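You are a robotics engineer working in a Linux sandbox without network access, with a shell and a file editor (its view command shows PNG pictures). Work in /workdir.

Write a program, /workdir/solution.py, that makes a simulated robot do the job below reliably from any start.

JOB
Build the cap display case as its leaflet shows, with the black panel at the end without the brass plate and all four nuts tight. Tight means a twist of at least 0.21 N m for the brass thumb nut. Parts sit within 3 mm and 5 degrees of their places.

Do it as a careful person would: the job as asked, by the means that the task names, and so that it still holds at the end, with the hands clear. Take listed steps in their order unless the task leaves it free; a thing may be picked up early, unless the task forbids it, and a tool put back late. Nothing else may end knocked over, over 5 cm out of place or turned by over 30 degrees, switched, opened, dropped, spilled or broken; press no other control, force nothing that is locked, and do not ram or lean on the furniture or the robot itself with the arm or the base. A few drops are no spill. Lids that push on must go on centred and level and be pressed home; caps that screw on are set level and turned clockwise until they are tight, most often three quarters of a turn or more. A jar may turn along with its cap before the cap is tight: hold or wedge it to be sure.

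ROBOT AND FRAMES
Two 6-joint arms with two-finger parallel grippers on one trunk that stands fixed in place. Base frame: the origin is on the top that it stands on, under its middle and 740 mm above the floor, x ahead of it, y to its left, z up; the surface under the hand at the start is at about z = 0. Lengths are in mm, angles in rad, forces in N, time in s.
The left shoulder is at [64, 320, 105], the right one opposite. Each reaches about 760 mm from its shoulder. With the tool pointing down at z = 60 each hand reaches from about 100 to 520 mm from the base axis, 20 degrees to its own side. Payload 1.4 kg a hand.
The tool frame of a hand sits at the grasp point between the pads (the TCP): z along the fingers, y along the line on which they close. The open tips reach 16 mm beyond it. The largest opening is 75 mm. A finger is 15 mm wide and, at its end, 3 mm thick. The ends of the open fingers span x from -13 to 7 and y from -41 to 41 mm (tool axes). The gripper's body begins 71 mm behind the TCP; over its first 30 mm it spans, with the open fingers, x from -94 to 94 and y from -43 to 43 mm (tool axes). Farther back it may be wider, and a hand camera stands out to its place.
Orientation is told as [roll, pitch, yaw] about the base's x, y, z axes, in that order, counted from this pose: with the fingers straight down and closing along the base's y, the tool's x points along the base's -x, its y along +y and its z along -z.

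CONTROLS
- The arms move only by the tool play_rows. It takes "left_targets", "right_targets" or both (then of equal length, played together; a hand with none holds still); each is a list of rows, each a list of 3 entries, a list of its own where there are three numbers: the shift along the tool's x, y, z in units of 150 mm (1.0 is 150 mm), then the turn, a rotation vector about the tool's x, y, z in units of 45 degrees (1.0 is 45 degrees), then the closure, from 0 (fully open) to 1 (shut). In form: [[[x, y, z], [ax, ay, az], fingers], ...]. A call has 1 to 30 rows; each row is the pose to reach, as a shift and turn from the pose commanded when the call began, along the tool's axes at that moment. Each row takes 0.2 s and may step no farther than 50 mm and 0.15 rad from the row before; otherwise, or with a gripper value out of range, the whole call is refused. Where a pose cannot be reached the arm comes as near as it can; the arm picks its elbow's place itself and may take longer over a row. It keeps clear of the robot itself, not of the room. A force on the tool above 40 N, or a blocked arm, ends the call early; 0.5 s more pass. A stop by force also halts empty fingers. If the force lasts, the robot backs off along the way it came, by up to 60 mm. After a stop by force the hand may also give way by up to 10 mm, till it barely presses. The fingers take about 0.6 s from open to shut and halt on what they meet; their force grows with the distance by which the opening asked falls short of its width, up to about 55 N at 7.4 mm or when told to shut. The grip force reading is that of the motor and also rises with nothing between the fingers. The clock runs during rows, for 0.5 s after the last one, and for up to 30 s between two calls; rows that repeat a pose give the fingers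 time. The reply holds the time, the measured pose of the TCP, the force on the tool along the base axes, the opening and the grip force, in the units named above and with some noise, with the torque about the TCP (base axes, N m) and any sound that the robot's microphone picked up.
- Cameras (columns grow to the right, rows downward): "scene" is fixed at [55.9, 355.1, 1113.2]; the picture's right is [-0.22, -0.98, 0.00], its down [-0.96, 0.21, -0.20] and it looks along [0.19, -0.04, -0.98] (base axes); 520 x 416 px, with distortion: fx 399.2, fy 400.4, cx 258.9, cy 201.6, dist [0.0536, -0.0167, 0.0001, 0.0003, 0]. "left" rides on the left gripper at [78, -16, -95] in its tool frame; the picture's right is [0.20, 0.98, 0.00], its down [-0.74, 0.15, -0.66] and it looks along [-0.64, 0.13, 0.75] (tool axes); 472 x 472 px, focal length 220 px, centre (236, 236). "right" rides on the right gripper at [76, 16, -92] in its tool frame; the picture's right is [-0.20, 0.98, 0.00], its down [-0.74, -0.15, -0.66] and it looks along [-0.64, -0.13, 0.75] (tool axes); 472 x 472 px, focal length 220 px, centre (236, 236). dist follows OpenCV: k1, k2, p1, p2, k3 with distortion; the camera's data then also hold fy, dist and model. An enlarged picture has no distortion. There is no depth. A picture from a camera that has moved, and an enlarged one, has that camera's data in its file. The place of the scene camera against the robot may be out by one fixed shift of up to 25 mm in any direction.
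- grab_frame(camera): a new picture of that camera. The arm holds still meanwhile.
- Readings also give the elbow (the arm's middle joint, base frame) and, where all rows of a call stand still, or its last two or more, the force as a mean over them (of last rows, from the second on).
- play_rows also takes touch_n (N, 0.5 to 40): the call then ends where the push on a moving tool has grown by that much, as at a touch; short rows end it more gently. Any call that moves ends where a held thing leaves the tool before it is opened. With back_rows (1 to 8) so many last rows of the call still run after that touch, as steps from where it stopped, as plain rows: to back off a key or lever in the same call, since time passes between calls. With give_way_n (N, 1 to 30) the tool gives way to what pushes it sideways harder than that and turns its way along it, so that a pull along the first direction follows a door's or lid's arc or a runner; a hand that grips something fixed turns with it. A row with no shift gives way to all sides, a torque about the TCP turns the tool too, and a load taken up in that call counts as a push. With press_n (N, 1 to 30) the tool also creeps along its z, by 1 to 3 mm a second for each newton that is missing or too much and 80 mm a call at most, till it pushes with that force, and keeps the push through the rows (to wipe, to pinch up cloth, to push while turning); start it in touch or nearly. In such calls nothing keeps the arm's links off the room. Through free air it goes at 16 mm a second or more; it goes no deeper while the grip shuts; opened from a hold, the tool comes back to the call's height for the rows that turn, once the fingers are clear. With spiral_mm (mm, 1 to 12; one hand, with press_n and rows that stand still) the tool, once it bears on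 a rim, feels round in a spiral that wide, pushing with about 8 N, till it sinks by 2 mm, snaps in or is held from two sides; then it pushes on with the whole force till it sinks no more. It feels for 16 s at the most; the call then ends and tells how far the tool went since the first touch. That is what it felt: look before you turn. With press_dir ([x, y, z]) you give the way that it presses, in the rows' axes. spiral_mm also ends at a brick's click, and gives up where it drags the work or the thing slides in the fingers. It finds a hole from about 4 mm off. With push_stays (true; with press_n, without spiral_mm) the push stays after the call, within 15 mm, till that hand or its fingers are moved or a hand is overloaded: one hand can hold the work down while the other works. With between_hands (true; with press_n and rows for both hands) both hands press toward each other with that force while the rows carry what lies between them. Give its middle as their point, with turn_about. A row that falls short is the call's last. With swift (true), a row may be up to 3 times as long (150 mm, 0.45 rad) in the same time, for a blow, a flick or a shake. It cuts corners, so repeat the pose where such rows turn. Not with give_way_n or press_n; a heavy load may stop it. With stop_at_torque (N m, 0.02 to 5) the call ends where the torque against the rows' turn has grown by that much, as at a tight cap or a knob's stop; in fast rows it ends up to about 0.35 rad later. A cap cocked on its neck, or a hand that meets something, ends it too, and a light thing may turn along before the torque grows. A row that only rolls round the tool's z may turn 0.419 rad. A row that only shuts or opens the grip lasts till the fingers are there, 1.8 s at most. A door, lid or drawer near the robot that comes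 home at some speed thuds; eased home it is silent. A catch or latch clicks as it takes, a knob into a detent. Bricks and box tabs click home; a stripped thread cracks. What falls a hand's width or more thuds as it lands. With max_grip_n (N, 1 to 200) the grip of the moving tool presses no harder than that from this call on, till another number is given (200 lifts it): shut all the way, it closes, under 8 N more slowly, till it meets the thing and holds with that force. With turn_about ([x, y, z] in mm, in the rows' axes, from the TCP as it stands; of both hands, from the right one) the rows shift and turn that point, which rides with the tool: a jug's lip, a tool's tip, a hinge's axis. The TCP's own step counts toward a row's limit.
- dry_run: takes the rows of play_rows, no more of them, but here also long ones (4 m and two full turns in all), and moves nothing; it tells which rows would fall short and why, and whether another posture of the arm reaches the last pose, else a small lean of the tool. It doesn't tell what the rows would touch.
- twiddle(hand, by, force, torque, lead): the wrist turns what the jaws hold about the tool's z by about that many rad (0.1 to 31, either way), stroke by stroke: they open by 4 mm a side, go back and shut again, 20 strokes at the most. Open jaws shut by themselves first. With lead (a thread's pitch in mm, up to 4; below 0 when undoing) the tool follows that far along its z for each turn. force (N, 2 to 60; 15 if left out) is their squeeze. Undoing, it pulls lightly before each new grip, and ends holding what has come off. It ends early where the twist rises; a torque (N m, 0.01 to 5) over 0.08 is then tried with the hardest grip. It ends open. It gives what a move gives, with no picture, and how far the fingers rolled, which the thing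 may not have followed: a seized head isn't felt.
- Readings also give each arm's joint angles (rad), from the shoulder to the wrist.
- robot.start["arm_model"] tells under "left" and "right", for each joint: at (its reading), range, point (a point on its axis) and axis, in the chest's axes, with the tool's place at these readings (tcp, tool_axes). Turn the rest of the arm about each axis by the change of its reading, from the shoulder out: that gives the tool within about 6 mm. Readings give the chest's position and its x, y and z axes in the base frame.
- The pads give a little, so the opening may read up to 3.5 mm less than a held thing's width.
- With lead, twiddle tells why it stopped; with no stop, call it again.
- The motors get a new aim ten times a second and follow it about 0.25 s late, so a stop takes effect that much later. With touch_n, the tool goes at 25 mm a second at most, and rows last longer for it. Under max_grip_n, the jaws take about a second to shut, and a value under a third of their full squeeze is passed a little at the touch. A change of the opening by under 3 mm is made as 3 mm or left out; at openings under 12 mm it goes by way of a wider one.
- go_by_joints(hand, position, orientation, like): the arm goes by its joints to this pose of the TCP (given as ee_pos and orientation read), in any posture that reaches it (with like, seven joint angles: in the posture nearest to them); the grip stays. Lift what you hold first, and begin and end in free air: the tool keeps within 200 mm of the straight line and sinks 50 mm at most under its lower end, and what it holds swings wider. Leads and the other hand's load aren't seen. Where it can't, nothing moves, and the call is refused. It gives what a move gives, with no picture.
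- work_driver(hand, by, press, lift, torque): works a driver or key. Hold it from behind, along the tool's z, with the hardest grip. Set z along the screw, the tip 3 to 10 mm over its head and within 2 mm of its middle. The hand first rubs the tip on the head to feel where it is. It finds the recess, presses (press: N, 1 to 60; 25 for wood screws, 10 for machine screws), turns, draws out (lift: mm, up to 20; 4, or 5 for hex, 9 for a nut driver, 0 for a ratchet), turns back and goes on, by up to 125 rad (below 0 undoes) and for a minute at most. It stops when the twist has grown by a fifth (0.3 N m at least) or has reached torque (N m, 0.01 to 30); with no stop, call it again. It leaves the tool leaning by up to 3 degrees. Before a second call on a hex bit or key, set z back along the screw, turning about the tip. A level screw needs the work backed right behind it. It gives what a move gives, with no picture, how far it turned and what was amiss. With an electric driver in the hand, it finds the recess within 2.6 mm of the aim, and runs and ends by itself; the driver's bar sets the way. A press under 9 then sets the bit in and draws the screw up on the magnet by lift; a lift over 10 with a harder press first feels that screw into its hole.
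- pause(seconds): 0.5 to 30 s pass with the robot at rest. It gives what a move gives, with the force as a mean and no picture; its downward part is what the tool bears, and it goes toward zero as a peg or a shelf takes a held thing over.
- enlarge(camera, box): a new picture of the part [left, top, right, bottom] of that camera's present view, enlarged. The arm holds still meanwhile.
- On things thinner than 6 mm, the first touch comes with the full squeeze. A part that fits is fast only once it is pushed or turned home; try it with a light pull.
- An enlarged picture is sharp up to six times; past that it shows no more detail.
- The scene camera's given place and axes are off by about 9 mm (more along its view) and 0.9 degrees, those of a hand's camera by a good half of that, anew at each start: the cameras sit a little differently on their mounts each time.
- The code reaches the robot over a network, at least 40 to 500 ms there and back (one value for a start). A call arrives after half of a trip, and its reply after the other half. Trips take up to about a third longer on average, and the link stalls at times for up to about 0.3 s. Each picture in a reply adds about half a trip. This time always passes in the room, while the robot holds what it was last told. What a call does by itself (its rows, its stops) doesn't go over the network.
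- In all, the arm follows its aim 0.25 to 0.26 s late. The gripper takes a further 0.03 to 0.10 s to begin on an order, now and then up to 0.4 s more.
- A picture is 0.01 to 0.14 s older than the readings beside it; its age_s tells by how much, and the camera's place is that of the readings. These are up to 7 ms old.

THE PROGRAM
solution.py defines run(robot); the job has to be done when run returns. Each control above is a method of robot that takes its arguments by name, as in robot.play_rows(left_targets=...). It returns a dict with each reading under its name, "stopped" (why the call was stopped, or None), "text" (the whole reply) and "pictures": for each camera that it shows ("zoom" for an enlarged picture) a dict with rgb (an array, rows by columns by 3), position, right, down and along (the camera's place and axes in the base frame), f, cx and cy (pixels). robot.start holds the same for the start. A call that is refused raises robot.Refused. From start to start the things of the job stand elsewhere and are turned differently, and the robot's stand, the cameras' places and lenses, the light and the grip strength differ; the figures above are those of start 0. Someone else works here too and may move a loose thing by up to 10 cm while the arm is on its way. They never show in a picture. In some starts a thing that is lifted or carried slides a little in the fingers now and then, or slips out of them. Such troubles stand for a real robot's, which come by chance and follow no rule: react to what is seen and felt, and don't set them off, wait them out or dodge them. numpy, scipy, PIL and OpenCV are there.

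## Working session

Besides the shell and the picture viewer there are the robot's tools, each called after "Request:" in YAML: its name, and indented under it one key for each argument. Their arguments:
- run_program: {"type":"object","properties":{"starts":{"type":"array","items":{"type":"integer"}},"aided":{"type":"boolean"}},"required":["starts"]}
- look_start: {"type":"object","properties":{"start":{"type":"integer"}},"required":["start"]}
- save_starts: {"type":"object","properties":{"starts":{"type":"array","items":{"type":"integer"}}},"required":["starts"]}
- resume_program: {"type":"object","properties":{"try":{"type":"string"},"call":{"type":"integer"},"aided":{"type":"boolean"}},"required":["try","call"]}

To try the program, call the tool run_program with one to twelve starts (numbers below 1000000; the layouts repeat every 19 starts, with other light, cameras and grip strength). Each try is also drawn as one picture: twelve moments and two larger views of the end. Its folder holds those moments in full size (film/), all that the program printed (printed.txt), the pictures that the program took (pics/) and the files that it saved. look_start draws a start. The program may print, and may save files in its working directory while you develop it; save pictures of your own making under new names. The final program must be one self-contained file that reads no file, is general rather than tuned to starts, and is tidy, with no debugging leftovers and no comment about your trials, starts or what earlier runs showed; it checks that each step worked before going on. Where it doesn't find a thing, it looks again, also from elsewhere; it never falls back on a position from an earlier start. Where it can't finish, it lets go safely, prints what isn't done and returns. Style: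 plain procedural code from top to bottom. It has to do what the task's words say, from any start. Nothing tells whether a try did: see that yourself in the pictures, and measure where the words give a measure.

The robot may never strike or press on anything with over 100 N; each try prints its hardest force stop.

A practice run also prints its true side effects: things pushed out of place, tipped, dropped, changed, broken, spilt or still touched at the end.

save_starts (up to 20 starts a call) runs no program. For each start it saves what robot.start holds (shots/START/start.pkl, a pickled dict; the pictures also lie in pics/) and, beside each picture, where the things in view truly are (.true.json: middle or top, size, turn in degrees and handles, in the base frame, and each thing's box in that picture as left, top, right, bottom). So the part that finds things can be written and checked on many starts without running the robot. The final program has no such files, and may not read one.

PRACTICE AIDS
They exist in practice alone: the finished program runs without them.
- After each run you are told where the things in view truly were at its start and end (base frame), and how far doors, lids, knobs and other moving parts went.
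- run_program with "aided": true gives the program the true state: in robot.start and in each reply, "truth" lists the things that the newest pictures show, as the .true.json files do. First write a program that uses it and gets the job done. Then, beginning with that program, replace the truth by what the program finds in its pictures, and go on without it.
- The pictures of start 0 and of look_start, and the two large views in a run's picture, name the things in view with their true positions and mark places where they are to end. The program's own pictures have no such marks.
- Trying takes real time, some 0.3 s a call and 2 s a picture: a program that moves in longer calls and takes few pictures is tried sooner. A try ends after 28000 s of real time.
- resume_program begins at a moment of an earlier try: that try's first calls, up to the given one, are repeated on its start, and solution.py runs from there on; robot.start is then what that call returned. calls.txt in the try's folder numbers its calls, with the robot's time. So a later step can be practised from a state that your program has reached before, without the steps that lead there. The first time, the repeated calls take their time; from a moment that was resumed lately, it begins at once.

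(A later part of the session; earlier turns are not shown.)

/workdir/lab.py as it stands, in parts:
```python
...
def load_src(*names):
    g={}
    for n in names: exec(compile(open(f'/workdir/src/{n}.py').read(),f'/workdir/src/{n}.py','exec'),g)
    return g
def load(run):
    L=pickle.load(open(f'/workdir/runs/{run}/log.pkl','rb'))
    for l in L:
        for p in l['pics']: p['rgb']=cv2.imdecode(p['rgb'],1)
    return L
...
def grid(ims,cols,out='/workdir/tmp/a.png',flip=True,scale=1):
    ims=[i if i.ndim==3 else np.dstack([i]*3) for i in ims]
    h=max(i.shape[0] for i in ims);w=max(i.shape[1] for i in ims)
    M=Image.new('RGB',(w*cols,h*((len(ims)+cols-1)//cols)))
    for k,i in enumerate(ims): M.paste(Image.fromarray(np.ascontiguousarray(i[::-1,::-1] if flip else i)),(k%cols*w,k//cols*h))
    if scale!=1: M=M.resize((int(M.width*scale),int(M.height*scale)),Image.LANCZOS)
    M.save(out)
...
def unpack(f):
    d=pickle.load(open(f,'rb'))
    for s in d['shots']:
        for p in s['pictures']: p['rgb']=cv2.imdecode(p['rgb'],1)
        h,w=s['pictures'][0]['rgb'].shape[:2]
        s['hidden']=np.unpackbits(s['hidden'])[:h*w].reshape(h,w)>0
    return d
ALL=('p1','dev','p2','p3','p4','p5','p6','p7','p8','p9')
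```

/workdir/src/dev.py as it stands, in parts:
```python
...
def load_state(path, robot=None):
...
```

```bash
cd /workdir && for s in 33 35 24 29 26 36; do echo == $s; awk '/STEP 2/{exit} {print}' runs/029_start$s/out.txt | cut -c1-190 | head -50; done
```

```text
== 33
[0] STEP 0 finding the plinth
[88] cal left [0.88 0.5 ] [312. 212.] -2.0 [313.67 221.97  -1.24] [ 0.   -0.01 -0.   -0.   -0.   -1.02]
[94] plate 0.3804266662634556 1.0
[97] scene plinth [316.5 217.6 -10.8] d [ 0.4  0.3 -0.1] [  3.   -4.3 -10.8] yaw -1.4 lean [ 0.3 -0.4] agree 0.79 
[178] cal right [0.86 0.8 ] [320. 232.] -2.0 [332.83 226.52  -0.76] [ 0.   -0.02 -0.   -0.    0.    0.82]
[178] CHECKPOINT 1 real 212 s
[178] STEP 1 finding the parts
[195] locate post [181.9 585.1 140.5] d [ 0.4 -0.2  0.3] [ 0.5 -1.2  0.5] yaw 7.8 lean [-0.1 -0.4] agree 0.44 
[204] locate post [153.9 589.5 139.9] d [ 0.4  0.3 -2. ] [ 0.3 -0.5 -0.1] yaw -17.0 lean [ 0.2 -0.5] agree 0.32 
[213] locate post [207.5 592.3 140.3] d [-0.7 -0.2 -1.7] [-0.7 -1.3  0.3] yaw 28.3 lean [-0.6  0.5] agree 0.38 
[222] locate post [410.  419.4 140.6] d [-1.5 -0.6 -1.6] [-1.2  0.8  0.6] yaw 5.9 lean [-0.7  1.4] agree 0.45 
[231] locate post [240.4 559.5 140.3] d [0.1 0.  1.9] [-0.7 -0.7  0.3] yaw -13.1 lean [ 0.  -0.1] agree 0.90 
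[241] locate post [235.6 611.1 139.2] d [ 0.7  0.2 -4.1] [ 3.3  0.8 -0.8] yaw -41.6 lean [-0.3 -0.7] agree 0.55 
[251] locate post [319.1 606.9 139. ] d [-0.   0.4  0.1] [ 0.2  0.7 -1. ] yaw -14.9 lean [ 0.4 -0.1] agree 0.87 
[251] HAND SEARCH post 8 [ 20 450 400 780   0   0]
[277] locate post [ 23.5 677.1 140. ] d [ 0.  -0.   0.7] [-0.3 -0.3 -0. ] yaw 8.2 lean [-0. -0.] agree 0.32 
[287] locate post [303.1 544.8 138.6] d [0.1 0.1 0.8] [ 0.3  1.2 -1.4] yaw -14.2 lean [ 0.1 -0.1] agree 0.91 
[300] locate cap block [436.1 613.7  -0.1] d [-0.   0.  -0.8] [ 0.1 -2.3 -0.1] yaw -0.8 lean [0. 0.] agree 0.33 
[310] locate cap block [440.  653.3   0.1] d [0.  0.  0.3] [-0.  -2.7  0.1] yaw 0.3 lean [ 0. -0.] agree 0.31 
[319] locate cap block [473.1 619.7   0.2] d [-0.   0.   0.1] [-2.9 -0.3  0.2] yaw 0.1 lean [0. 0.] agree 0.29 
[329] locate cap block [404.3 593.2  -0.1] d [-0.   0.   0.6] [ 0.3  1.2 -0.1] yaw 0.6 lean [0. 0.] agree 0.34 
[338] locate cap block [398.9 634.1   0.2] d [ 0.   0.  -0.6] [-1.1 -1.9  0.2] yaw -0.6 lean [ 0. -0.] agree 0.33 
[338] HAND SEARCH cap block 8 [280 680 420 800   0   0]
[364] locate cap block [432.  584.5   0.2] d [ 0.1 -0.1  1.3] [-4.   0.5  0.2] yaw 1.3 lean [-0.1 -0.1] agree 0.72 
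[383] locate long panel [344.7 443.8 126.9] d [2.3 0.  0.8] [13.2 -0.  -0.1] yaw -0.2 lean [ 0.  -2.3] agree 0.85 
[396] locate long panel [391.1 355.8 127.1] d [-3.1 -0.1 -0.7] [-6.3 -0.9  0.1] yaw -11.7 lean [0.5 3. ] agree 0.49 
[409] locate long panel [457.  481.4 126.8] d [ 0.8 -0.   0.3] [ 0.9 -0.3 -0.2] yaw 17.3 lean [ 0.2 -0.8] agree 0.33 
[421] locate long panel [331.9 414.  126.9] d [2.2 0.3 0.2] [-26.2  -0.6  -0.1] yaw -17.8 lean [-0.4 -2.2] agree 0.42 
[434] locate long panel [386.6 419.5 126.8] d [1.7 0.5 0. ] [ 2.8  0.1 -0.2] yaw 18.0 lean [ 1.  -1.5] agree 0.45 
[447] locate long panel [457.2 440.1 126.8] d [ 0.7 -0.   0.2] [-0.5 -0.8 -0.2] yaw 15.2 lean [ 0.2 -0.7] agree 0.34 
[447] HAND SEARCH long panel 8 [180 500 300 680   0   0]
[476] locate long panel [345.7 480.5 127.1] d [ 2.5 -0.   0.3] [38.3 -0.4  0.1] yaw -0.7 lean [-0.1 -2.5] agree 0.73 
[481] HAND SEARCH short panel 8 [204.67 484.67 303.76 583.76  -0.     0.  ]
[511] locate short panel [344.8 379.7 126.6] d [-4.1 -0.1  0.7] [ 0.7 -0.6 -0.4] yaw -0.5 lean [-0.1  4.1] agree 0.90 
[516] HAND SEARCH black panel 8 [204.67 484.67 303.76 583.76  -0.     0.  ]
[544] locate black panel [345.5 405.1 127.3] d [ 2.5 -0.1 -0.1] [-1.7  0.9  0.3] yaw -0.3 lean [-0.1 -2.5] agree 0.90 
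[561] locate lid [327.  -44.7  -0.8] d [0.2 0.1 0.3] [ 0.8  2.4 -0.8] yaw -5.2 lean [ 0.1 -0.2] agree 0.76 
[576] locate nut [ 269.2 -333.3   -0.4] d [-0.  -0.  -0.3] [-0.8  0.7 -0.4] yaw -0.3 lean [-0.  0.] agree 0.81 
[586] locate nut [ 316.6 -255.3   -0.2] d [-0.  -0.  -0.1] [ 0.6  0.7 -0.2] yaw -0.1 lean [-0.  0.] agree 0.80 
[595] locate nut [ 512.6 -330.3    1.6] d [-0.   0.  -0.1] [ 2.6 -0.3  1.6] yaw -0.1 lean [0. 0.] agree 0.73 
[604] locate nut [ 384.3 -233.    -0.6] d [ 0.  -0.  -0.3] [ 4.3  1.  -0.6] yaw -0.3 lean [-0. -0.] agree 0.82 
[604] CHECKPOINT 2 real 609 s
== 35
[0] STEP 0 finding the plinth
[87] cal left [0.88 0.56] [324. 200.] -2.0 [317.94 196.52  -1.68] [ 0.   -0.02 -0.    0.    0.   -3.43]
[93] plate 0.3921225740676575 1.0
[96] scene plinth [319.4 194.4  16.7] d [-0.1  0.3  1.5] [ 1.5 -2.1 16.7] yaw -0.2 lean [0.3 0.1] agree 0.79 
[177] cal right [0.9  0.59] [320. 196.] -2.0 [308.62 196.91  -1.68] [-0.   -0.01 -0.    0.   -0.   -4.25]
[177] CHECKPOINT 1 real 233 s
[177] STEP 1 finding the parts
[193] locate post [231.8 536.9 139.5] d [ 0.1 -0.1 -3.1] [ 1.8  0.7 -0.5] yaw -3.1 lean [-0.1 -0.1] agree 0.90 
[203] locate post [295.9 532.8 139.5] d [ 0.1  0.1 -3.3] [ 0.9  0.3 -0.5] yaw -3.3 lean [ 0.1 -0.1] agree 0.83 
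[213] locate post [236.3 600.7 138.4] d [ 0.1 -0.  -4. ] [ 2.5  0.7 -1.6] yaw -4.0 lean [-0.  -0.1] agree 0.90 
[222] locate post [299.5 596.9 139.9] d [-0.3 -0.2 -4.1] [ 0.8 -0.6 -0.1] yaw -4.1 lean [-0.2  0.3] agree 0.71 
[234] locate cap block [449.3 584.7  -0.3] d [ 0.1 -0.  -1.8] [ 1.3  8.7 -0.3] yaw -1.8 lean [-0.  -0.1] agree 0.64 
[254] locate long panel [244.9 466.4 127.5] d [ 2.4 -0.1 -0.6] [-19.1   0.8   0.5] yaw 6.4 lean [ 0.2 -2.4] agree 0.86 
[267] locate long panel [245.6 466.6 127.5] d [ 2.4 -0.  -0.5] [-44.1   1.    0.5] yaw 6.5 lean [ 0.2 -2.4] agree 0.74 
[280] locate long panel [250.  467.  127.2] d [-4.8  0.1 -1.5] [-68.3   2.5   0.2] yaw 6.5 lean [-0.6  4.8] agree 0.60 
[292] locate long panel [211.1 369.  126.7] d [2.4 0.1 1.9] [-4.8 -1.8 -0.3] yaw -2.1 lean [-0.1 -2.4] agree 0.44 
[292] bright 0.66
[305] locate long panel [484.1 406.  127.3] d [ 4.8  0.2 -0.6] [ 4.  -0.8  0.3] yaw 3.4 lean [ 0.5 -4.8] agree 0.36 
[305] HAND SEARCH long panel 8 [180 500 300 680   0   0]
[334] locate long panel [250.1 428.8 127.3] d [ 2.  -0.1  0.5] [-1.9  0.   0.3] yaw 6.5 lean [ 0.2 -2. ] agree 0.80 
[339] HAND SEARCH short panel 8 [104.91 384.91 326.42 606.42   0.11   0.  ]
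[368] locate short panel [258.5 353.5 126.9] d [ 2.2 -0.   0. ] [-0.9  0.2 -0.1] yaw 6.5 lean [ 0.2 -2.2] agree 0.79 
[373] HAND SEARCH black panel 8 [104.91 384.91 326.42 606.42   0.11   0.  ]
[402] locate black panel [254.3 391.2 126.8] d [3.  0.1 0.3] [-0.6  0.3 -0.2] yaw 6.7 lean [ 0.5 -2.9] agree 0.70 
[419] locate lid [347.9 -56.5   0.2] d [-0.2 -0.   0.7] [ 0.9 -0.5  0.2] yaw -0.3 lean [-0.   0.2] agree 0.84 
[434] locate nut [ 421.  -350.8   -0.4] d [ 0. -0.  0.] [ 3.  -0.8 -0.4] yaw 0.0 lean [-0. -0.] agree 0.79 
[444] locate nut [ 408.8 -285.6    0.3] d [ 0.  -0.   0.1] [0.8 0.4 0.3] yaw 0.1 lean [-0. -0.] agree 0.78 
[453] locate nut [564.6 -95.7  -0.3] d [-0. -0. -0.] [ 0.6  0.3 -0.3] yaw -0.0 lean [-0.  0.] agree 0.76 
[462] locate nut [ 337.9 -210.3   -0.6] d [ 0.  -0.  -2.9] [ 1.9 -0.3 -0.6] yaw -2.9 lean [-0. -0.] agree 0.91 
[462] CHECKPOINT 2 real 520 s
== 24
[0] STEP 0 finding the plinth
[88] cal left [0.92 0.49] [320. 204.] 0.0 [308.78 207.73  -3.34] [ 0.   -0.02  0.    0.   -0.   -0.63]
[94] plate 0.14592562817457 1.0
[96] scene plinth [326.8 205.7   3.9] d [-2.2 -0.8  0.2] [18.1 -1.   3.9] yaw -3.1 lean [-0.6  2.2] agree 0.23 
[179] cal right [0.85 0.53] [316. 204.] 0.0 [311.77 214.88  -2.87] [-0.   -0.02  0.    0.   -0.   -1.4 ]
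[179] CHECKPOINT 1 real 251 s
[179] STEP 1 finding the parts
[195] locate post [262.5 545.  140.1] d [-0.7  0.8  7. ] [0.2 1.3 0.1] yaw 14.5 lean [0.6 0.8] agree 0.49 
[204] locate post [287.6 554.8 140.4] d [ 0.  -0.1 -6.8] [0.6 0.9 0.4] yaw 23.2 lean [-0.1 -0.1] agree 0.50 
[213] locate post [227.5 544.1 139.9] d [-0.1  0.1  0.5] [ 0.7  1.  -0.1] yaw -37.0 lean [0.1 0. ] agree 0.36 
[224] locate post [412.4 566.4 139.7] d [-0.6 -0.5 -0.7] [-1.1  0.8 -0.3] yaw 29.3 lean [-0.7  0.3] agree 0.22 
[234] locate post [311.1 537.5 139.9] d [ 0.2  0.4 -0.6] [-0.1 -0.1 -0.1] yaw -38.1 lean [ 0.2 -0.4] agree 0.32 
[244] locate post [178.1 602.  139.8] d [0.1 0.8 2.1] [ 0.7 -0.4 -0.2] yaw -5.4 lean [ 0.7 -0.2] agree 0.40 
[254] locate post [315.3 583.6 139.9] d [-0.   0.7 -0.4] [ 0.3  0.  -0.1] yaw -30.4 lean [ 0.6 -0.3] agree 0.20 
[264] locate post [442.9 612.9 140. ] d [ 0.   0.4 -2.6] [0.6 0.2 0. ] yaw 27.4 lean [0.3 0.2] agree 0.25 
[264] HAND SEARCH post 8 [ 20 450 400 780   0   0]
[289] locate post [411.6 414.7 140. ] d [-0.1  0.1  0.5] [-0.7 -1.7  0. ] yaw -7.0 lean [0.1 0.1] agree 0.33 
[298] locate post [154.5 413.3 139.7] d [ 0.4  0.1 -0.1] [-0.4 -0.6 -0.3] yaw -7.6 lean [ 0.  -0.4] agree 0.20 
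[308] locate post [199.2 564.8 140.5] d [ 0.1 -0.   3.1] [0.1 1.1 0.5] yaw -11.9 lean [-0.1 -0.1] agree 0.88 
[317] locate post [171.4 432.6 140.3] d [ 0.6  0.2 -7. ] [ 1.7 -0.5  0.3] yaw -29.5 lean [-0.1 -0.6] agree 0.29 
[327] locate post [ 41.1 571.  140. ] d [-0.2  0.  -0.6] [-0.2 -0.2 -0. ] yaw 14.4 lean [-0.   0.2] agree 0.26 
[337] locate post [254.9 433.2 140.5] d [ 0.3 -0.1 -1.1] [-0.   0.7  0.5] yaw 6.4 lean [-0.  -0.3] agree 0.39 
[346] locate post [451.  445.7 140.1] d [-0.7  0.4 -4.4] [0.9 0.9 0.1] yaw -11.9 lean [0.5 0.6] agree 0.32 
[355] locate post [235.8 403.3 141. ] d [-1.5  0.3 -4.6] [-0.4  0.8  1. ] yaw 2.9 lean [0.2 1.5] agree 0.37 
[355] HAND SEARCH post 14 [ 20 450 400 780   0   0]
[395] locate post [272.9 600.5 140.7] d [-0.7 -0.9 -8.2] [0.6 1.7 0.7] yaw -0.7 lean [-0.9  0.7] agree 0.43 
[405] locate post [211.9 628.  138.7] d [ 0.2  0.  -6.5] [-0.7  0.4 -1.3] yaw -14.0 lean [-0.  -0.2] agree 0.88 
[418] locate cap block [596.2 579.3   1.5] d [-0.  -0.   0.7] [ 8.2 11.3  1.5] yaw 0.7 lean [-0.  0.] agree 0.41 
[429] locate cap block [615.7 632.4  -0.2] d [ 0.   0.  -0.1] [-4.3 -3.6 -0.2] yaw -0.1 lean [ 0. -0.] agree 0.24 
[438] locate cap block [612.5 593.1   0.4] d [-0.   0.  -0.2] [-7.5 -2.9  0.4] yaw -0.2 lean [0. 0.] agree 0.33 
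[447] locate cap block [570.8 536.2   0.1] d [ 0.  -0.   1.1] [2.8 4.2 0.1] yaw 1.1 lean [-0. -0.] agree 0.23 
[457] locate cap block [658.1 631.3  -0.1] d [-0.   0.   0.3] [-1.9 -0.7 -0.1] yaw 0.3 lean [0. 0.] agree 0.16 
[457] HAND SEARCH cap block 8 [280 680 420 800   0   0]
[483] locate cap block [624.  596.8  -0.3] d [ 0.   0.  -2.2] [-8.  -7.2 -0.3] yaw -2.2 lean [ 0. -0.] agree 0.27 
[493] locate cap block [600.3 584.2   1.2] d [ 0.1 -0.   0.6] [ 8.3 -7.8  1.2] yaw 0.6 lean [-0.  -0.1] agree 0.58 
[513] locate long panel [338.1 465.8 127.2] d [-6.5  0.1 -0.2] [-5.5 -0.3  0.2] yaw 3.8 lean [-0.4  6.5] agree 0.35 
[525] locate long panel [250.6 379.8 127.2] d [1.3 0.1 0. ] [-28.5  -0.2   0.2] yaw 5.0 lean [ 0.2 -1.3] agree 0.34 
[538] locate long panel [400.  393.2 127.5] d [0.1 0.1 0.2] [35.6  0.7  0.5] yaw 4.2 lean [ 0.2 -0.1] agree 0.40 
[551] locate long panel [342.9 503.9 126.9] d [-6.1  0.   0.6] [-0.7 -1.5 -0.1] yaw 5.6 lean [-0.5  6. ] agree 0.43 
[563] locate long panel [129.4 314.5 126.9] d [1.  0.1 0.9] [-81.9  -2.6  -0.1] yaw 20.9 lean [ 0.4 -0.9] agree 0.62 
[575] locate long panel [363.5 482.  127.2] d [ 5.   0.  -0.4] [-2.4  1.   0.2] yaw 10.6 lean [ 1.  -4.9] agree 0.36 
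[575] HAND SEARCH long panel 8 [180 500 300 680   0   0]
[605] locate long panel [343.1 481.7 127.7] d [ 2.3 -0.1 -0.1] [-1.9  0.3  0.7] yaw 2.9 lean [ 0.  -2.3] agree 0.84 
[610] HAND SEARCH short panel 8 [-10.59 269.41 174.51 454.51   0.36   0.  ]
[627] HAND SEARCH short panel 14 [-10.59 269.41 174.51 454.51   0.36   0.  ]
[656] TROUBLE the short panel is not to be seen
[668] locate post [262.8 544.8 141.3] d [-0.2  0.3  1.4] [ 0.2 -0.3  1.2] yaw 15.9 lean [0.9 1.1] agree 0.46 
[678] locate post [286.6 553.6 141.6] d [-0.  -0.4 -5.1] [-1.3 -0.7  1.2] yaw 18.1 lean [-0.5 -0.2] agree 0.41 
[687] locate post [198.8 565.  140.1] d [ 0.  -0.  -0.4] [-0.4  0.1 -0.4] yaw -12.3 lean [-0.1 -0.1] agree 0.93 
[697] locate post [212.8 627.3 139.7] d [-0.1 -0.1  0.9] [ 1.  -0.4  1. ] yaw -13.1 lean [-0.  -0.1] agree 0.82 
== 29
[0] STEP 0 finding the plinth
[87] cal left [0.87 1.13] [352. 208.] 2.0 [354.33 211.86   0.79] [-0.   -0.02  0.   -0.   -0.    4.22]
[93] plate 0.3236579904366458 1.0
[95] scene plinth [353.9 211.2 -11.1] d [ 0.2 -0.1 -0.1] [ -0.4  -0.7 -11.1] yaw 0.7 lean [-0.1 -0.2] agree 0.91 
[177] cal right [0.82 0.67] [356. 212.] 2.0 [351.83 208.71   0.59] [ 0.   -0.01  0.    0.    0.    1.53]
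[177] CHECKPOINT 1 real 192 s
[177] STEP 1 finding the parts
[195] locate post [180.2 710.9 139.8] d [-0.3  0.2  6.4] [-0.3  3.4 -0.2] yaw -1.1 lean [0.3 0.3] agree 0.14 
[205] locate post [ 38.6 722.7 140. ] d [0.1 0.7 2.8] [ 1.6 -0.2 -0. ] yaw -34.7 lean [ 0.5 -0.5] agree 0.12 
[215] locate post [227.1 597.8 140.1] d [1.9 0.1 6.9] [-0.5 -0.9  0.1] yaw 14.4 lean [ 0.5 -1.9] agree 0.20 
[226] locate post [ 58.1 746.3 140. ] d [ 0.   0.3 -2.5] [-0.3  1.4 -0. ] yaw -40.0 lean [ 0.3 -0.2] agree 0.08 
[236] locate post [259.  604.8 140.1] d [-0.9 -1.1 -2. ] [-1.4  0.3  0.1] yaw -39.5 lean [-0.3  1.4] agree 0.29 
[245] locate post [270.  446.1 140.7] d [ 0.  -0.4 -0.1] [-1.3 -0.   0.7] yaw 7.4 lean [-0.4 -0.1] agree 0.20 
[255] locate post [293.3 675.1 139.4] d [ 0.7 -0.8  3.9] [-1.7 -0.3 -0.6] yaw -11.1 lean [-0.9 -0.5] agree 0.12 
[265] locate post [230.1 484.7 139.4] d [-0.7  0.4  3.3] [ 0.2  0.9 -0.6] yaw 10.8 lean [0.3 0.8] agree 0.26 
[265] HAND SEARCH post 8 [ 20 450 400 780   0   0]
[290] locate post [248.1 550.1 141.1] d [-0.3  0.1  1.2] [ 2.  -0.9  1.1] yaw -6.3 lean [0.2 0.3] agree 0.75 
[300] locate post [238.9 487.1 140.3] d [-1.3  0.2 -7.2] [-2.2  1.2  0.3] yaw 0.3 lean [0.1 1.3] agree 0.26 
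[310] locate post [154.7 409.5 140. ] d [-0.1  0.5  1. ] [1.9 2.3 0. ] yaw -6.5 lean [0.5 0.1] agree 0.10 
[319] locate post [420.4 425.8 140.5] d [ 0.7 -0.1  7.7] [-0.8 -0.5  0.5] yaw 0.2 lean [-0.2 -0.7] agree 0.21 
[328] locate post [ 29.8 485.2 140.5] d [-0.1 -0.8  4.7] [-4.   0.2  0.5] yaw 4.7 lean [-0.8  0. ] agree 0.10 
[338] locate post [372.2 427.4 140.1] d [-0.2 -0.4  3.1] [-0.4  1.1  0.1] yaw -4.4 lean [-0.3  0.2] agree 0.24 
[347] locate post [254.5 596.2 139.9] d [-1.1 -0.  -8.2] [ 1.4  2.2 -0.1] yaw 6.8 lean [-0.2  1.1] agree 0.29 
[357] locate post [332.5 461.5 140.4] d [ 0.6 -0.7 -2.5] [-1.1 -1.1  0.4] yaw -10.0 lean [-0.8 -0.5] agree 0.19 
[357] HAND SEARCH post 14 [ 20 450 400 780   0   0]
[396] locate post [261.7 452.  140.1] d [ 0.8 -0.9  7.9] [-0.7  0.8  0.1] yaw 15.4 lean [-0.7 -0.9] agree 0.15 
[406] locate post [254.3 601.2 140.5] d [-0.2  0.6 -7.9] [0.5 1.2 0.5] yaw -7.9 lean [0.6 0.2] agree 0.49 
[415] locate post [183.9 559.4 139.8] d [0.3 0.5 0.5] [ 0.   0.7 -0.2] yaw -7.0 lean [ 0.5 -0.4] agree 0.81 
[424] locate post [191.5 622.3 141.5] d [ 0.1  0.2 -0.8] [ 0.3 -0.2  1.5] yaw -8.3 lean [ 0.2 -0.2] agree 0.62 
[436] locate cap block [612.7 524.    0.2] d [ 0.  -0.   0.4] [4.7 4.  0.2] yaw 0.4 lean [-0. -0.] agree 0.16 
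[446] locate cap block [625.4 545.4   0.1] d [0.  0.  2.5] [-6.6 -6.6  0.1] yaw 2.5 lean [ 0. -0.] agree 0.24 
[456] locate cap block [603.8 481.1   0.1] d [ 0.   0.  -2.9] [3.8 1.1 0.1] yaw -2.9 lean [ 0. -0.] agree 0.14 
[466] locate cap block [645.6 516.7   0.2] d [-0.   0.  -0.3] [-2.4  4.7  0.2] yaw -0.3 lean [0. 0.] agree 0.13 
[475] locate cap block [602.3 575.3  -0.2] d [-0.   0.   1.3] [ 2.3 -0.7 -0.2] yaw 1.3 lean [0. 0.] agree 0.14 
[475] HAND SEARCH cap block 8 [280 680 420 800   0   0]
[500] locate cap block [623.3 544.7   0.1] d [-0.   0.   0.9] [-12.7  -3.3   0.1] yaw 0.9 lean [0. 0.] agree 0.27 
[509] locate cap block [614.4 544.3  -0.5] d [-0.  -0.   1.4] [18.4  4.3 -0.5] yaw 1.4 lean [-0.  0.] agree 0.50 
[529] locate long panel [367.  449.5 128.4] d [ 2.2 -0.  -0. ] [-2.  -0.5  1.4] yaw -0.0 lean [-0.  -2.2] agree 0.75 
[541] locate long panel [364.4 423.4 127.3] d [ 2.2  0.  -1.2] [-9.2  0.8  0.3] yaw 10.8 lean [ 0.4 -2.2] agree 0.31 
[553] locate long panel [365.8 488.5 127.5] d [4.3 0.2 0.4] [-0.2 -0.5  0.5] yaw 0.4 lean [ 0.2 -4.3] agree 0.76 
[558] HAND SEARCH short panel 8 [226.98 506.98 309.46 589.46  -0.     0.  ]
[586] locate short panel [367.7 387.1 127.7] d [-3.8 -0.   0.1] [-0.3 -0.4  0.7] yaw 0.1 lean [-0.   3.8] agree 0.80 
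[591] HAND SEARCH black panel 8 [226.98 506.98 309.46 589.46  -0.     0.  ]
[620] locate black panel [367.7 411.5 128.2] d [ 1.9  0.  -1. ] [-0.3 -1.4  1.2] yaw -0.0 lean [ 0.  -1.9] agree 0.56 
[620] HAND SEARCH black panel 14 [226.98 506.98 309.46 589.46  -0.     0.  ]
[662] locate black panel [367.4 411.5 127.8] d [ 2.6 -0.1  0.1] [-0.6  0.   0.8] yaw 0.1 lean [-0.1 -2.6] agree 0.79 
[680] locate lid [358.2 -40.4  -0.2] d [-0.1 -0.1  0.2] [ 2.2  0.5 -0.2] yaw 2.2 lean [-0.1  0.1] agree 0.62 
[695] locate nut [ 377.8 -225.5    0.4] d [-0. -0. -0.] [1.8 0.5 0.4] yaw -0.0 lean [-0.  0.] agree 0.79 
[705] locate nut [ 524.4 -208.5    1.6] d [-0.  -0.   4.2] [ 0.4 -0.5  1.6] yaw 4.2 lean [-0.  0.] agree 0.96 
[715] locate nut [ 267.3 -208.     1.1] d [ 0. -0.  0.] [-0.7 -0.   1.1] yaw 0.0 lean [-0. -0.] agree 0.75 
== 26
[0] STEP 0 finding the plinth
[87] cal left [0.87 0.69] [324. 168.] 2.0 [343.79 203.89  -0.74] [-0.   -0.02  0.   -0.   -0.    2.91]
[93] plate 0.3330842775115648 1.0
[95] scene plinth [331.  187.7 -20.9] d [-1.1 -0.7  0.6] [-12.5 -16.3 -20.9] yaw -0.1 lean [-0.7  1.1] agree 0.83 
[176] cal right [0.82 0.79] [344. 200.] -2.0 [329.39 183.38  -2.35] [-0.   -0.02  0.    0.    0.   -4.8 ]
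[176] CHECKPOINT 1 real 196 s
[176] STEP 1 finding the parts
[194] locate post [258.  707.8 140.3] d [-0.8 -0.8 -1. ] [ 0.6 -0.1  0.3] yaw 36.5 lean [-1.1  0.2] agree 0.18 
[204] locate post [319.6 539.6 139.9] d [0.2 0.2 4. ] [ 0.9 -0.3 -0.1] yaw -3.5 lean [ 0.2 -0.2] agree 0.09 
[213] locate post [ 51.8 733.  140.1] d [-0.2  0.3 -2.2] [1.6 0.9 0.1] yaw -17.2 lean [0.3 0.2] agree 0.05 
[223] locate post [346.  558.4 140. ] d [ 0.  -0.2  0.5] [-1.4  0.5 -0. ] yaw 30.5 lean [-0.2 -0.2] agree 0.08 
[233] locate post [245.8 574.1 139.2] d [-0.1 -0.3  5.2] [-0.3  0.5 -0.8] yaw 20.2 lean [-0.3 -0. ] agree 0.87 
[243] locate post [322.7 723.5 140.1] d [ 0.2 -0.4  4.2] [-1.  -0.4  0.1] yaw -3.3 lean [-0.4 -0.1] agree 0.12 
[254] locate post [103.6 740.3 140.3] d [-0.1  0.1  4.9] [-1.5 -0.8  0.3] yaw 12.4 lean [0.  0.1] agree 0.07 
[264] locate post [224.4 459.4 140.2] d [0.3 0.  2.4] [ 0.6 -0.6  0.2] yaw 2.4 lean [ 0.  -0.3] agree 0.20 
[264] HAND SEARCH post 8 [ 20 450 400 780   0   0]
[291] locate post [306.1 595.9 138.4] d [ 0.1 -0.2 -3.3] [ 0.2  0.9 -1.6] yaw 19.2 lean [-0.2 -0.1] agree 0.74 
[301] locate post [134.  407.9 139.8] d [ 0.9 -0.1 -7.2] [ 3.   1.3 -0.2] yaw 0.3 lean [-0.1 -1. ] agree 0.19 
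[312] locate post [284.7 654.9 141.1] d [ 0.2 -0.3 -4.3] [-0.8 -1.2  1.1] yaw 18.2 lean [-0.2 -0.2] agree 0.74 
[322] locate post [187.8 426.7 140.6] d [ 0.4 -0.5 -1. ] [-1.  -0.6  0.6] yaw 6.5 lean [-0.5 -0.5] agree 0.19 
[331] locate post [291.8 455.6 140.5] d [ 1.  -0.1  2.6] [ 0.4 -0.7  0.5] yaw 10.1 lean [ 0.1 -1. ] agree 0.26 
[340] locate post [ 37.3 591.4 140. ] d [-0.1 -0.4 -8.1] [ 1.3 -0.8  0. ] yaw -23.1 lean [-0.3  0.2] agree 0.08 
[349] locate post [312.8 419.2 140.4] d [ 0.9  0.4 -0.7] [-0.2 -3.3  0.4] yaw 6.8 lean [ 0.5 -0.8] agree 0.28 
[349] HAND SEARCH post 14 [ 20 450 400 780   0   0]
[387] locate post [307.1 447.2 140. ] d [-0.2  0.4  1.4] [-0.2  1.   0. ] yaw 8.9 lean [0.3 0.2] agree 0.21 
[397] locate post [225.1 634.8 139.2] d [ 0.  -0.3 -3.1] [ 1.1 -0.7 -0.8] yaw 19.4 lean [-0.3 -0.2] agree 0.89 
[412] locate cap block [560.4 621.4  -0.3] d [ 0.1 -0.1 -1. ] [ -7.6 -10.6  -0.3] yaw -1.0 lean [-0.1 -0.1] agree 0.71 
[433] locate long panel [321.2 499.4 127.2] d [ 2.6 -0.1 -0. ] [-17.9   2.2   0.2] yaw 17.0 lean [ 0.7 -2.5] agree 0.25 
[446] locate long panel [253.2 333.4 126.9] d [ 1.9 -0.   0.2] [-4.  -1.4 -0.1] yaw 19.2 lean [ 0.6 -1.8] agree 0.41 
[459] locate long panel [342.4 373.  126.8] d [ 1.4  0.2 -1.8] [-2.9 -1.5 -0.2] yaw 9.2 lean [ 0.4 -1.3] agree 0.58 
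[471] locate long panel [358.9 427.1 127.1] d [ 2.1  0.  -0.1] [42.3 -2.2  0.1] yaw -12.1 lean [-0.4 -2.1] agree 0.24 
[484] locate long panel [190.2 311.8 126.9] d [ 6.5 -0.   1. ] [-2.8 -4.1 -0.1] yaw 14.0 lean [ 1.5 -6.3] agree 0.31 
[496] locate long panel [277.  478.9 126.1] d [ 2.5 -0.   0.2] [43.7  1.1 -0.9] yaw 9.2 lean [ 0.4 -2.5] agree 0.85 
[501] HAND SEARCH short panel 8 [202.39 482.39 232.95 512.95   0.16   0.  ]
[517] HAND SEARCH short panel 14 [202.39 482.39 232.95 512.95   0.16   0.  ]
[559] locate short panel [322.8 446.  126.5] d [ 2.5 -0.   1.9] [-5.7 -0.8 -0.5] yaw 9.1 lean [ 0.3 -2.4] agree 0.65 
[564] HAND SEARCH black panel 8 [202.39 482.39 232.95 512.95   0.16   0.  ]
[580] HAND SEARCH black panel 14 [202.39 482.39 232.95 512.95   0.16   0.  ]
[609] TROUBLE the black panel is not to be seen
[621] locate post [245.5 573.5 140.5] d [ 0.1 -0.  -0.6] [-0.5 -0.4  1.3] yaw 19.7 lean [-0.3 -0.2] agree 0.75 
[631] locate post [305.8 595.6 140.5] d [ 0.  -0.   0.6] [-0.4 -0.2  2.1] yaw 19.8 lean [-0.2 -0.2] agree 0.84 
[641] locate post [284.4 656.4 139.7] d [-2.5  0.2  0.2] [ 0.2  1.6 -1.4] yaw 18.4 lean [-0.8  2.2] agree 0.62 
[651] locate post [223.7 635.9 136. ] d [ 0.1  0.3 -0.4] [-1.   1.5 -3.2] yaw 19.0 lean [ 0.1 -0.2] agree 0.78 
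[660] locate cap block [560.6 622.2  -0. ] d [ 0.  -0.1 -0.9] [0.2 0.8 0.3] yaw -1.9 lean [-0.1 -0.1] agree 0.58 
[672] locate long panel [342.1 372.6 128. ] d [ 0.8 -0.2 -0.2] [-0.4 -0.3  1.3] yaw 9.0 lean [ 0.3 -2.1] agree 0.47 
[685] locate long panel [277.  477.6 127. ] d [-0.3 -0.1 -0.2] [-0.3 -1.3  1. ] yaw 9.1 lean [ 0.2 -2.2] agree 0.81 
[698] locate long panel [342.2 372.5 128.5] d [ 1.8 -0.1 -0.1] [-0.3 -0.4  1.5] yaw 9.0 lean [ 0.2 -1.8] agree 0.56 
[711] locate long panel [342.9 372.  144.1] d [ 2.6 -0.  -0.1] [ 0.4 -1.   1.1] yaw 9.1 lean [ 0.4 -2.5] agree 0.34 
[728] locate long panel [342.2 483.4 126.9] d [-0.9  0.1 -0.5] [ 1.   0.  -0.1] yaw 23.7 lean [-0.3  0.8] agree 0.22 
[740] locate long panel [254.4 350.3 125.9] d [ 2.8  0.  -0.8] [-17.3  -3.2  -1.1] yaw 28.4 lean [ 1.4 -2.4] agree 0.35 
== 36
[0] STEP 0 finding the plinth
[87] cal left [0.92 0.67] [336. 296.] -2.0 [313.41 305.74  -2.05] [-0.   -0.02 -0.    0.   -0.   -2.34]
[93] plate 0.22188334429789636 1.0
[95] scene plinth [332.6 294.5   1.4] d [-0.7  0.   0.6] [ 19.6 -10.5   1.4] yaw -1.5 lean [0.1 0.7] agree 0.70 
[176] cal right [0.82 0.61] [316. 304.] -2.0 [313.12 304.59  -2.07] [ 0.   -0.02 -0.    0.   -0.   -3.83]
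[176] CHECKPOINT 1 real 242 s
[176] STEP 1 finding the parts
[192] locate post [ 88.8 587.7 139. ] d [ 0.2  0.  -2.3] [ 1.4  0.  -1. ] yaw 5.2 lean [ 0.1 -0.1] agree 0.93 
[202] locate post [ 94.3 523.1 141.3] d [ 0.1  0.1 -0.8] [ 0.5 -0.7  1.3] yaw 6.7 lean [ 0.1 -0.1] agree 0.74 
[212] locate post [158.6 530.2 141. ] d [ 0.1 -0.1 -1. ] [1.1 0.  1. ] yaw 6.5 lean [-0.1 -0.1] agree 0.93 
[221] locate post [152.4 594.1 139.8] d [ 0.   0.1 -1.3] [ 1.2  0.2 -0.2] yaw 6.2 lean [ 0.1 -0. ] agree 0.75 
[234] locate cap block [500.8 709.    1. ] d [ 0.  -0.1  2.5] [12.8 -3.   1. ] yaw 2.5 lean [-0.1 -0. ] agree 0.70 
[255] locate long panel [366.7 548.1 126.5] d [2.3 0.  0.6] [-0.8  0.7 -0.5] yaw 2.6 lean [ 0.1 -2.3] agree 0.87 
[268] locate long panel [365.5 584.9 127.4] d [ 2.3 -0.2 -0.7] [ 2.5 -0.3  0.4] yaw 2.3 lean [-0.1 -2.3] agree 0.77 
[286] locate short panel [370.7 471.1 127.2] d [ 2.3 -0.1 -0. ] [ 1.5 -0.1  0.2] yaw 2.5 lean [ 0.  -2.3] agree 0.82 
[305] locate black panel [368.7 509.9 126.6] d [2.4 0.  0. ] [ 5.5 -0.5 -0.4] yaw 2.6 lean [ 0.1 -2.4] agree 0.77 
[323] locate lid [342.4  38.5   0.9] d [-0.4  0.1  0.4] [ 1.4 -1.5  0.9] yaw -0.6 lean [0.1 0.4] agree 0.77 
[337] locate nut [ 307.8 -169.1   -0.2] d [0. 0. 0.] [-0.2 -1.1 -0.2] yaw 0.0 lean [ 0. -0.] agree 0.76 
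[347] locate nut [ 365.  -193.1    0.4] d [ 0.   0.  -0.1] [ 1.  -1.1  0.4] yaw -0.1 lean [ 0. -0.] agree 0.93 
[357] locate nut [ 282.1 -223.9   -0.2] d [ 0.  -0.  -0.1] [ 0.1  0.1 -0.2] yaw -0.1 lean [-0. -0.] agree 0.85 
[366] locate nut [108.3 -96.7   1.4] d [-0.  -0.  -0.1] [ 0.3 -0.7  1.4] yaw -0.1 lean [-0.  0.] agree 0.81 
[366] CHECKPOINT 2 real 440 s
```

```bash
cd /workdir && ls runs/029_start29 | head -30; cat > tmp/o1.py <<'E'
import sys; sys.path.insert(0,'/workdir')
from lab import *
import glob
G=load_src(*ALL); globals().update(G)
ims=[]
for st in (29,33,36):
    f=sorted(glob.glob(f'/workdir/runs/029_start{st}/k*over_post.pkl'))[0]
    d=unpack(f); print(f,[ (s['pictures'][0]['rgb'].shape,s['pictures'][0]['f']) for s in d['shots']])
    ims+= [s['pictures'][0]['rgb'] for s in d['shots']]
grid(ims,4,flip=False,scale=0.7)
E
python3 tmp/o1.py
```

```text
calls.txt
film
film.png
k0007_over_plinth.pkl
k0093_plate.pkl
k0095_over_plinth.pkl
k0095_scene_plinth.pkl
k0096_over_plinth.pkl
k0184_over_post.pkl
k0195_locate_post.pkl
k0205_locate_post.pkl
k0215_locate_post.pkl
k0226_locate_post.pkl
k0236_locate_post.pkl
k0245_locate_post.pkl
k0255_locate_post.pkl
k0265_locate_post.pkl
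k0290_locate_post.pkl
k0300_locate_post.pkl
k0310_locate_post.pkl
k0319_locate_post.pkl
k0328_locate_post.pkl
k0338_locate_post.pkl
k0347_locate_post.pkl
k0357_locate_post.pkl
k0396_locate_post.pkl
k0406_locate_post.pkl
k0415_locate_post.pkl
k0424_locate_post.pkl
k0427_over_cap.pkl
/workdir/runs/029_start29/k0184_over_post.pkl [((417, 520, 3), 1823.2), ((417, 520, 3), 2006.3), ((417, 520, 3), 1846.1), ((417, 520, 3), 2034.2)]
/workdir/runs/029_start33/k0184_over_post.pkl [((417, 520, 3), 1795.1), ((417, 520, 3), 1984.7), ((417, 520, 3), 1950.9), ((417, 520, 3), 2155.6)]
/workdir/runs/029_start36/k0182_over_post.pkl [((417, 520, 3), 1957.4), ((417, 520, 3), 1912.0), ((417, 520, 3), 2159.3), ((417, 520, 3), 2121.7)]
```

View /workdir/tmp/a.png

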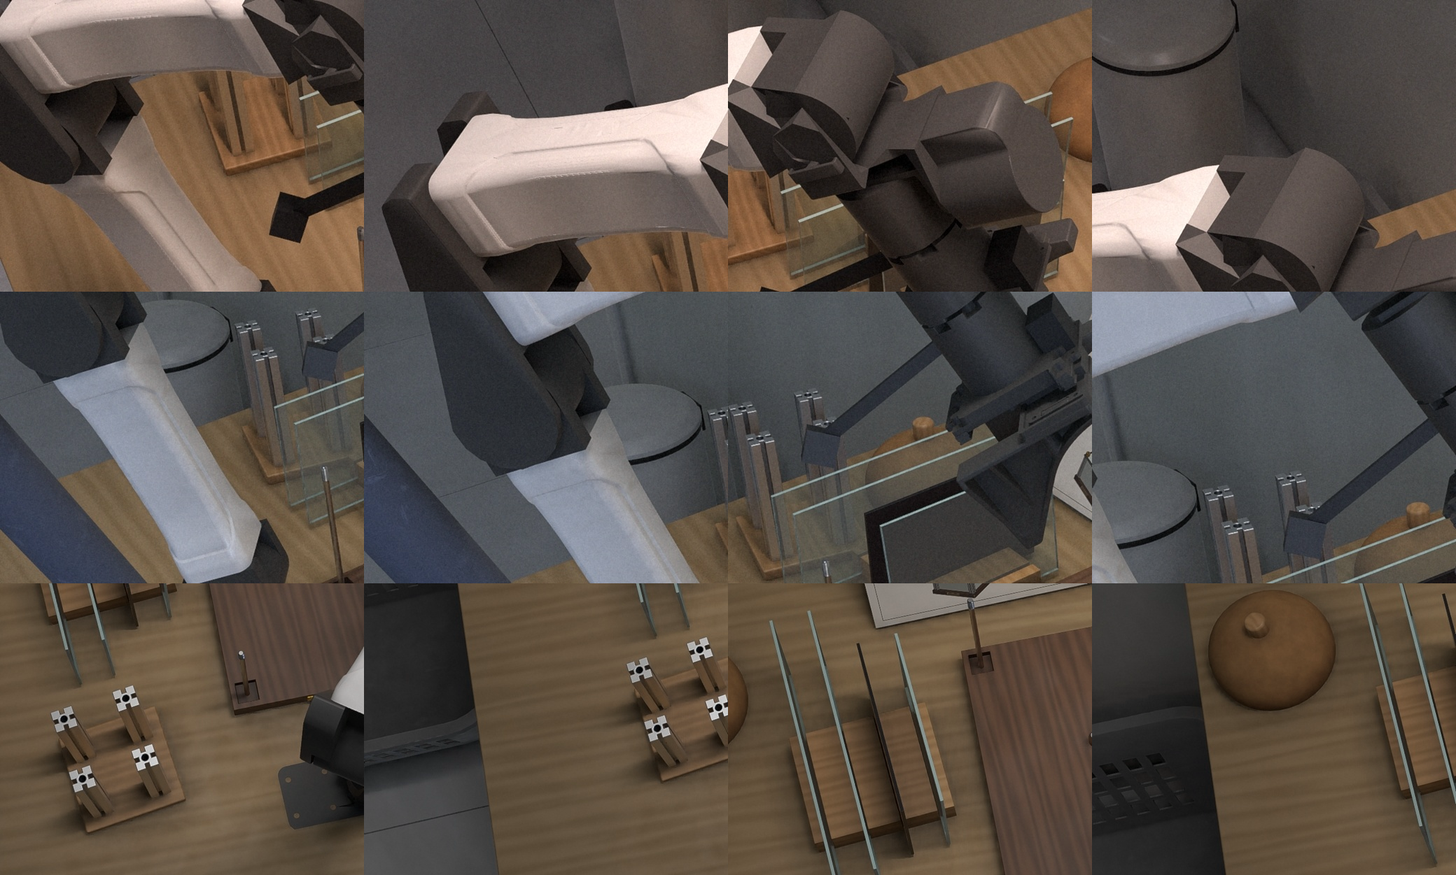

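```bash
cd /workdir && ls shots | tr '\n' ' '; cat > tmp/o2.py <<'E'
import sys; sys.path.insert(0,'/workdir')
from lab import *
import glob,os
G=load_src(*ALL); globals().update(G)
for s in sorted(map(int,[x for x in os.listdir('/workdir/shots') if x.isdigit()])):
    p=pickle.load(open(f'/workdir/shots/{s}/start.pkl','rb'))['pictures']['scene']
    print(s,np.array(p['position']),np.array(p['along']),np.array(p['right']),p['f'],p['rgb'].shape,[k for k in p if k not in('rgb','position','right','down','along','f','cx','cy')])
for d in sorted(glob.glob('/workdir/runs/029_*/state1.pkl')):
    job=load_state(d)[0]; p=job['scene picture']
    print(d[14:25],np.array(p['position']),np.array(p['along']),np.array(p['right']),p['f'],p['rgb'].shape)
E
python3 tmp/o2.py
```

```text
0 1 10 11 12 14 16 17 18 2 3 4 5 6 7 8 9 0 [  55.9  355.1 1113.2] [ 0.19 -0.04 -0.98] [-0.22 -0.98  0.  ] 399.2 (416, 520, 3) ['fy', 'dist', 'model', 'age_s']
1 [ -68.9  102.  1493.3] [ 0.25  0.08 -0.96] [ 0.32 -0.95  0.  ] 561.3 (416, 520, 3) ['fy', 'dist', 'model', 'age_s']
2 [-133.9  263.1 1463.8] [ 0.25 -0.03 -0.97] [-0.11 -0.99  0.  ] 563.2 (416, 520, 3) ['fy', 'dist', 'model', 'age_s']
3 [-121.3  422.4 1471.6] [ 0.23 -0.11 -0.97] [-0.44 -0.9   0.  ] 514.9 (416, 520, 3) ['fy', 'dist', 'model', 'age_s']
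4 [  61.3  206.  1136.1] [ 0.28  0.07 -0.96] [ 0.24 -0.97  0.  ] 374.4 (416, 520, 3) ['fy', 'dist', 'model', 'age_s']
5 [  -4.2  322.3 1089.7] [ 0.2  -0.01 -0.98] [-0.05 -1.    0.  ] 359.8 (416, 520, 3) ['fy', 'dist', 'model', 'age_s']
6 [  -2.1  262.2 1124.8] [ 0.21 -0.03 -0.98] [-0.13 -0.99  0.  ] 429.4 (416, 520, 3) ['fy', 'dist', 'model', 'age_s']
7 [  84.7  285.5 1096.9] [ 0.15  0.01 -0.99] [ 0.08 -1.    0.  ] 347.4 (416, 520, 3) ['fy', 'dist', 'model', 'age_s']
8 [  30.9   88.  1176.7] [ 0.22  0.2  -0.96] [ 0.68 -0.73  0.  ] 402.7 (416, 520, 3) ['fy', 'dist', 'model', 'age_s']
9 [  57.8  160.3 1103.5] [ 0.31  0.08 -0.95] [ 0.24 -0.97  0.  ] 401.6 (416, 520, 3) ['fy', 'dist', 'model', 'age_s']
10 [  95.9 -131.4 1071.3] [ 0.13  0.35 -0.93] [ 0.94 -0.35  0.  ] 359.8 (416, 520, 3) ['fy', 'dist', 'model', 'age_s']
11 [-106.7  753.   850.7] [ 0.42 -0.48 -0.77] [-0.75 -0.66  0.  ] 521.8 (416, 520, 3) ['fy', 'dist', 'model', 'age_s']
12 [ -32.7  318.1 1079.6] [ 0.21 -0.02 -0.98] [-0.11 -0.99  0.  ] 384.8 (416, 520, 3) ['fy', 'dist', 'model', 'age_s']
14 [-301.2 -736.8 1029.8] [ 0.43  0.61 -0.66] [ 0.82 -0.58  0.  ] 563.2 (416, 520, 3) ['fy', 'dist', 'model', 'age_s']
16 [  54.3   11.1 1121.2] [ 0.28  0.23 -0.93] [ 0.64 -0.77  0.  ] 410.6 (416, 520, 3) ['fy', 'dist', 'model', 'age_s']
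17 [ -82.8  350.2 1502.3] [ 0.2  -0.01 -0.98] [-0.03 -1.    0.  ] 482.2 (416, 520, 3) ['fy', 'dist', 'model', 'age_s']
18 [-216.3  336.5 1436.7] [ 0.29 -0.06 -0.95] [-0.19 -0.98  0.  ] 563.2 (416, 520, 3) ['fy', 'dist', 'model', 'age_s']
029_start19 [  36.2  294.4 1116.3] [ 0.19 -0.01 -0.98] [-0.03 -1.    0.  ] 378.0 (416, 520, 3)
029_start20 [  56.7  255.1 1160.4] [ 0.14 -0.03 -0.99] [-0.18 -0.98  0.  ] 462.2 (416, 520, 3)
029_start21 [-256.   350.  1413.2] [ 0.34 -0.08 -0.94] [-0.23 -0.97  0.  ] 563.2 (416, 520, 3)
029_start23 [  43.   -36.7 1097.2] [ 0.21  0.34 -0.92] [ 0.84 -0.54  0.  ] 361.5 (416, 520, 3)
029_start24 [-140.  -855.9  871.9] [ 0.31  0.75 -0.58] [ 0.93 -0.38  0.  ] 563.2 (416, 520, 3)
029_start26 [ -84.1 -706.8 1017.5] [ 0.27  0.67 -0.69] [ 0.93 -0.37  0.  ] 528.5 (416, 520, 3)
029_start28 [  75.8  128.2 1107.6] [ 0.29  0.13 -0.95] [ 0.4  -0.92  0.  ] 398.2 (416, 520, 3)
029_start29 [ -22.  -283.8  962.2] [ 0.26  0.5  -0.83] [ 0.89 -0.46  0.  ] 393.5 (416, 520, 3)
029_start33 [-232.8 -507.9  747.8] [ 0.51  0.59 -0.63] [ 0.76 -0.65  0.  ] 414.6 (416, 520, 3)
029_start35 [  68.7  -36.9 1116.6] [ 0.21  0.27 -0.94] [ 0.79 -0.62  0.  ] 419.2 (416, 520, 3)
029_start36 [-238.9  438.  1446.5] [ 0.31 -0.07 -0.95] [-0.22 -0.97  0.  ] 551.1 (416, 520, 3)
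```

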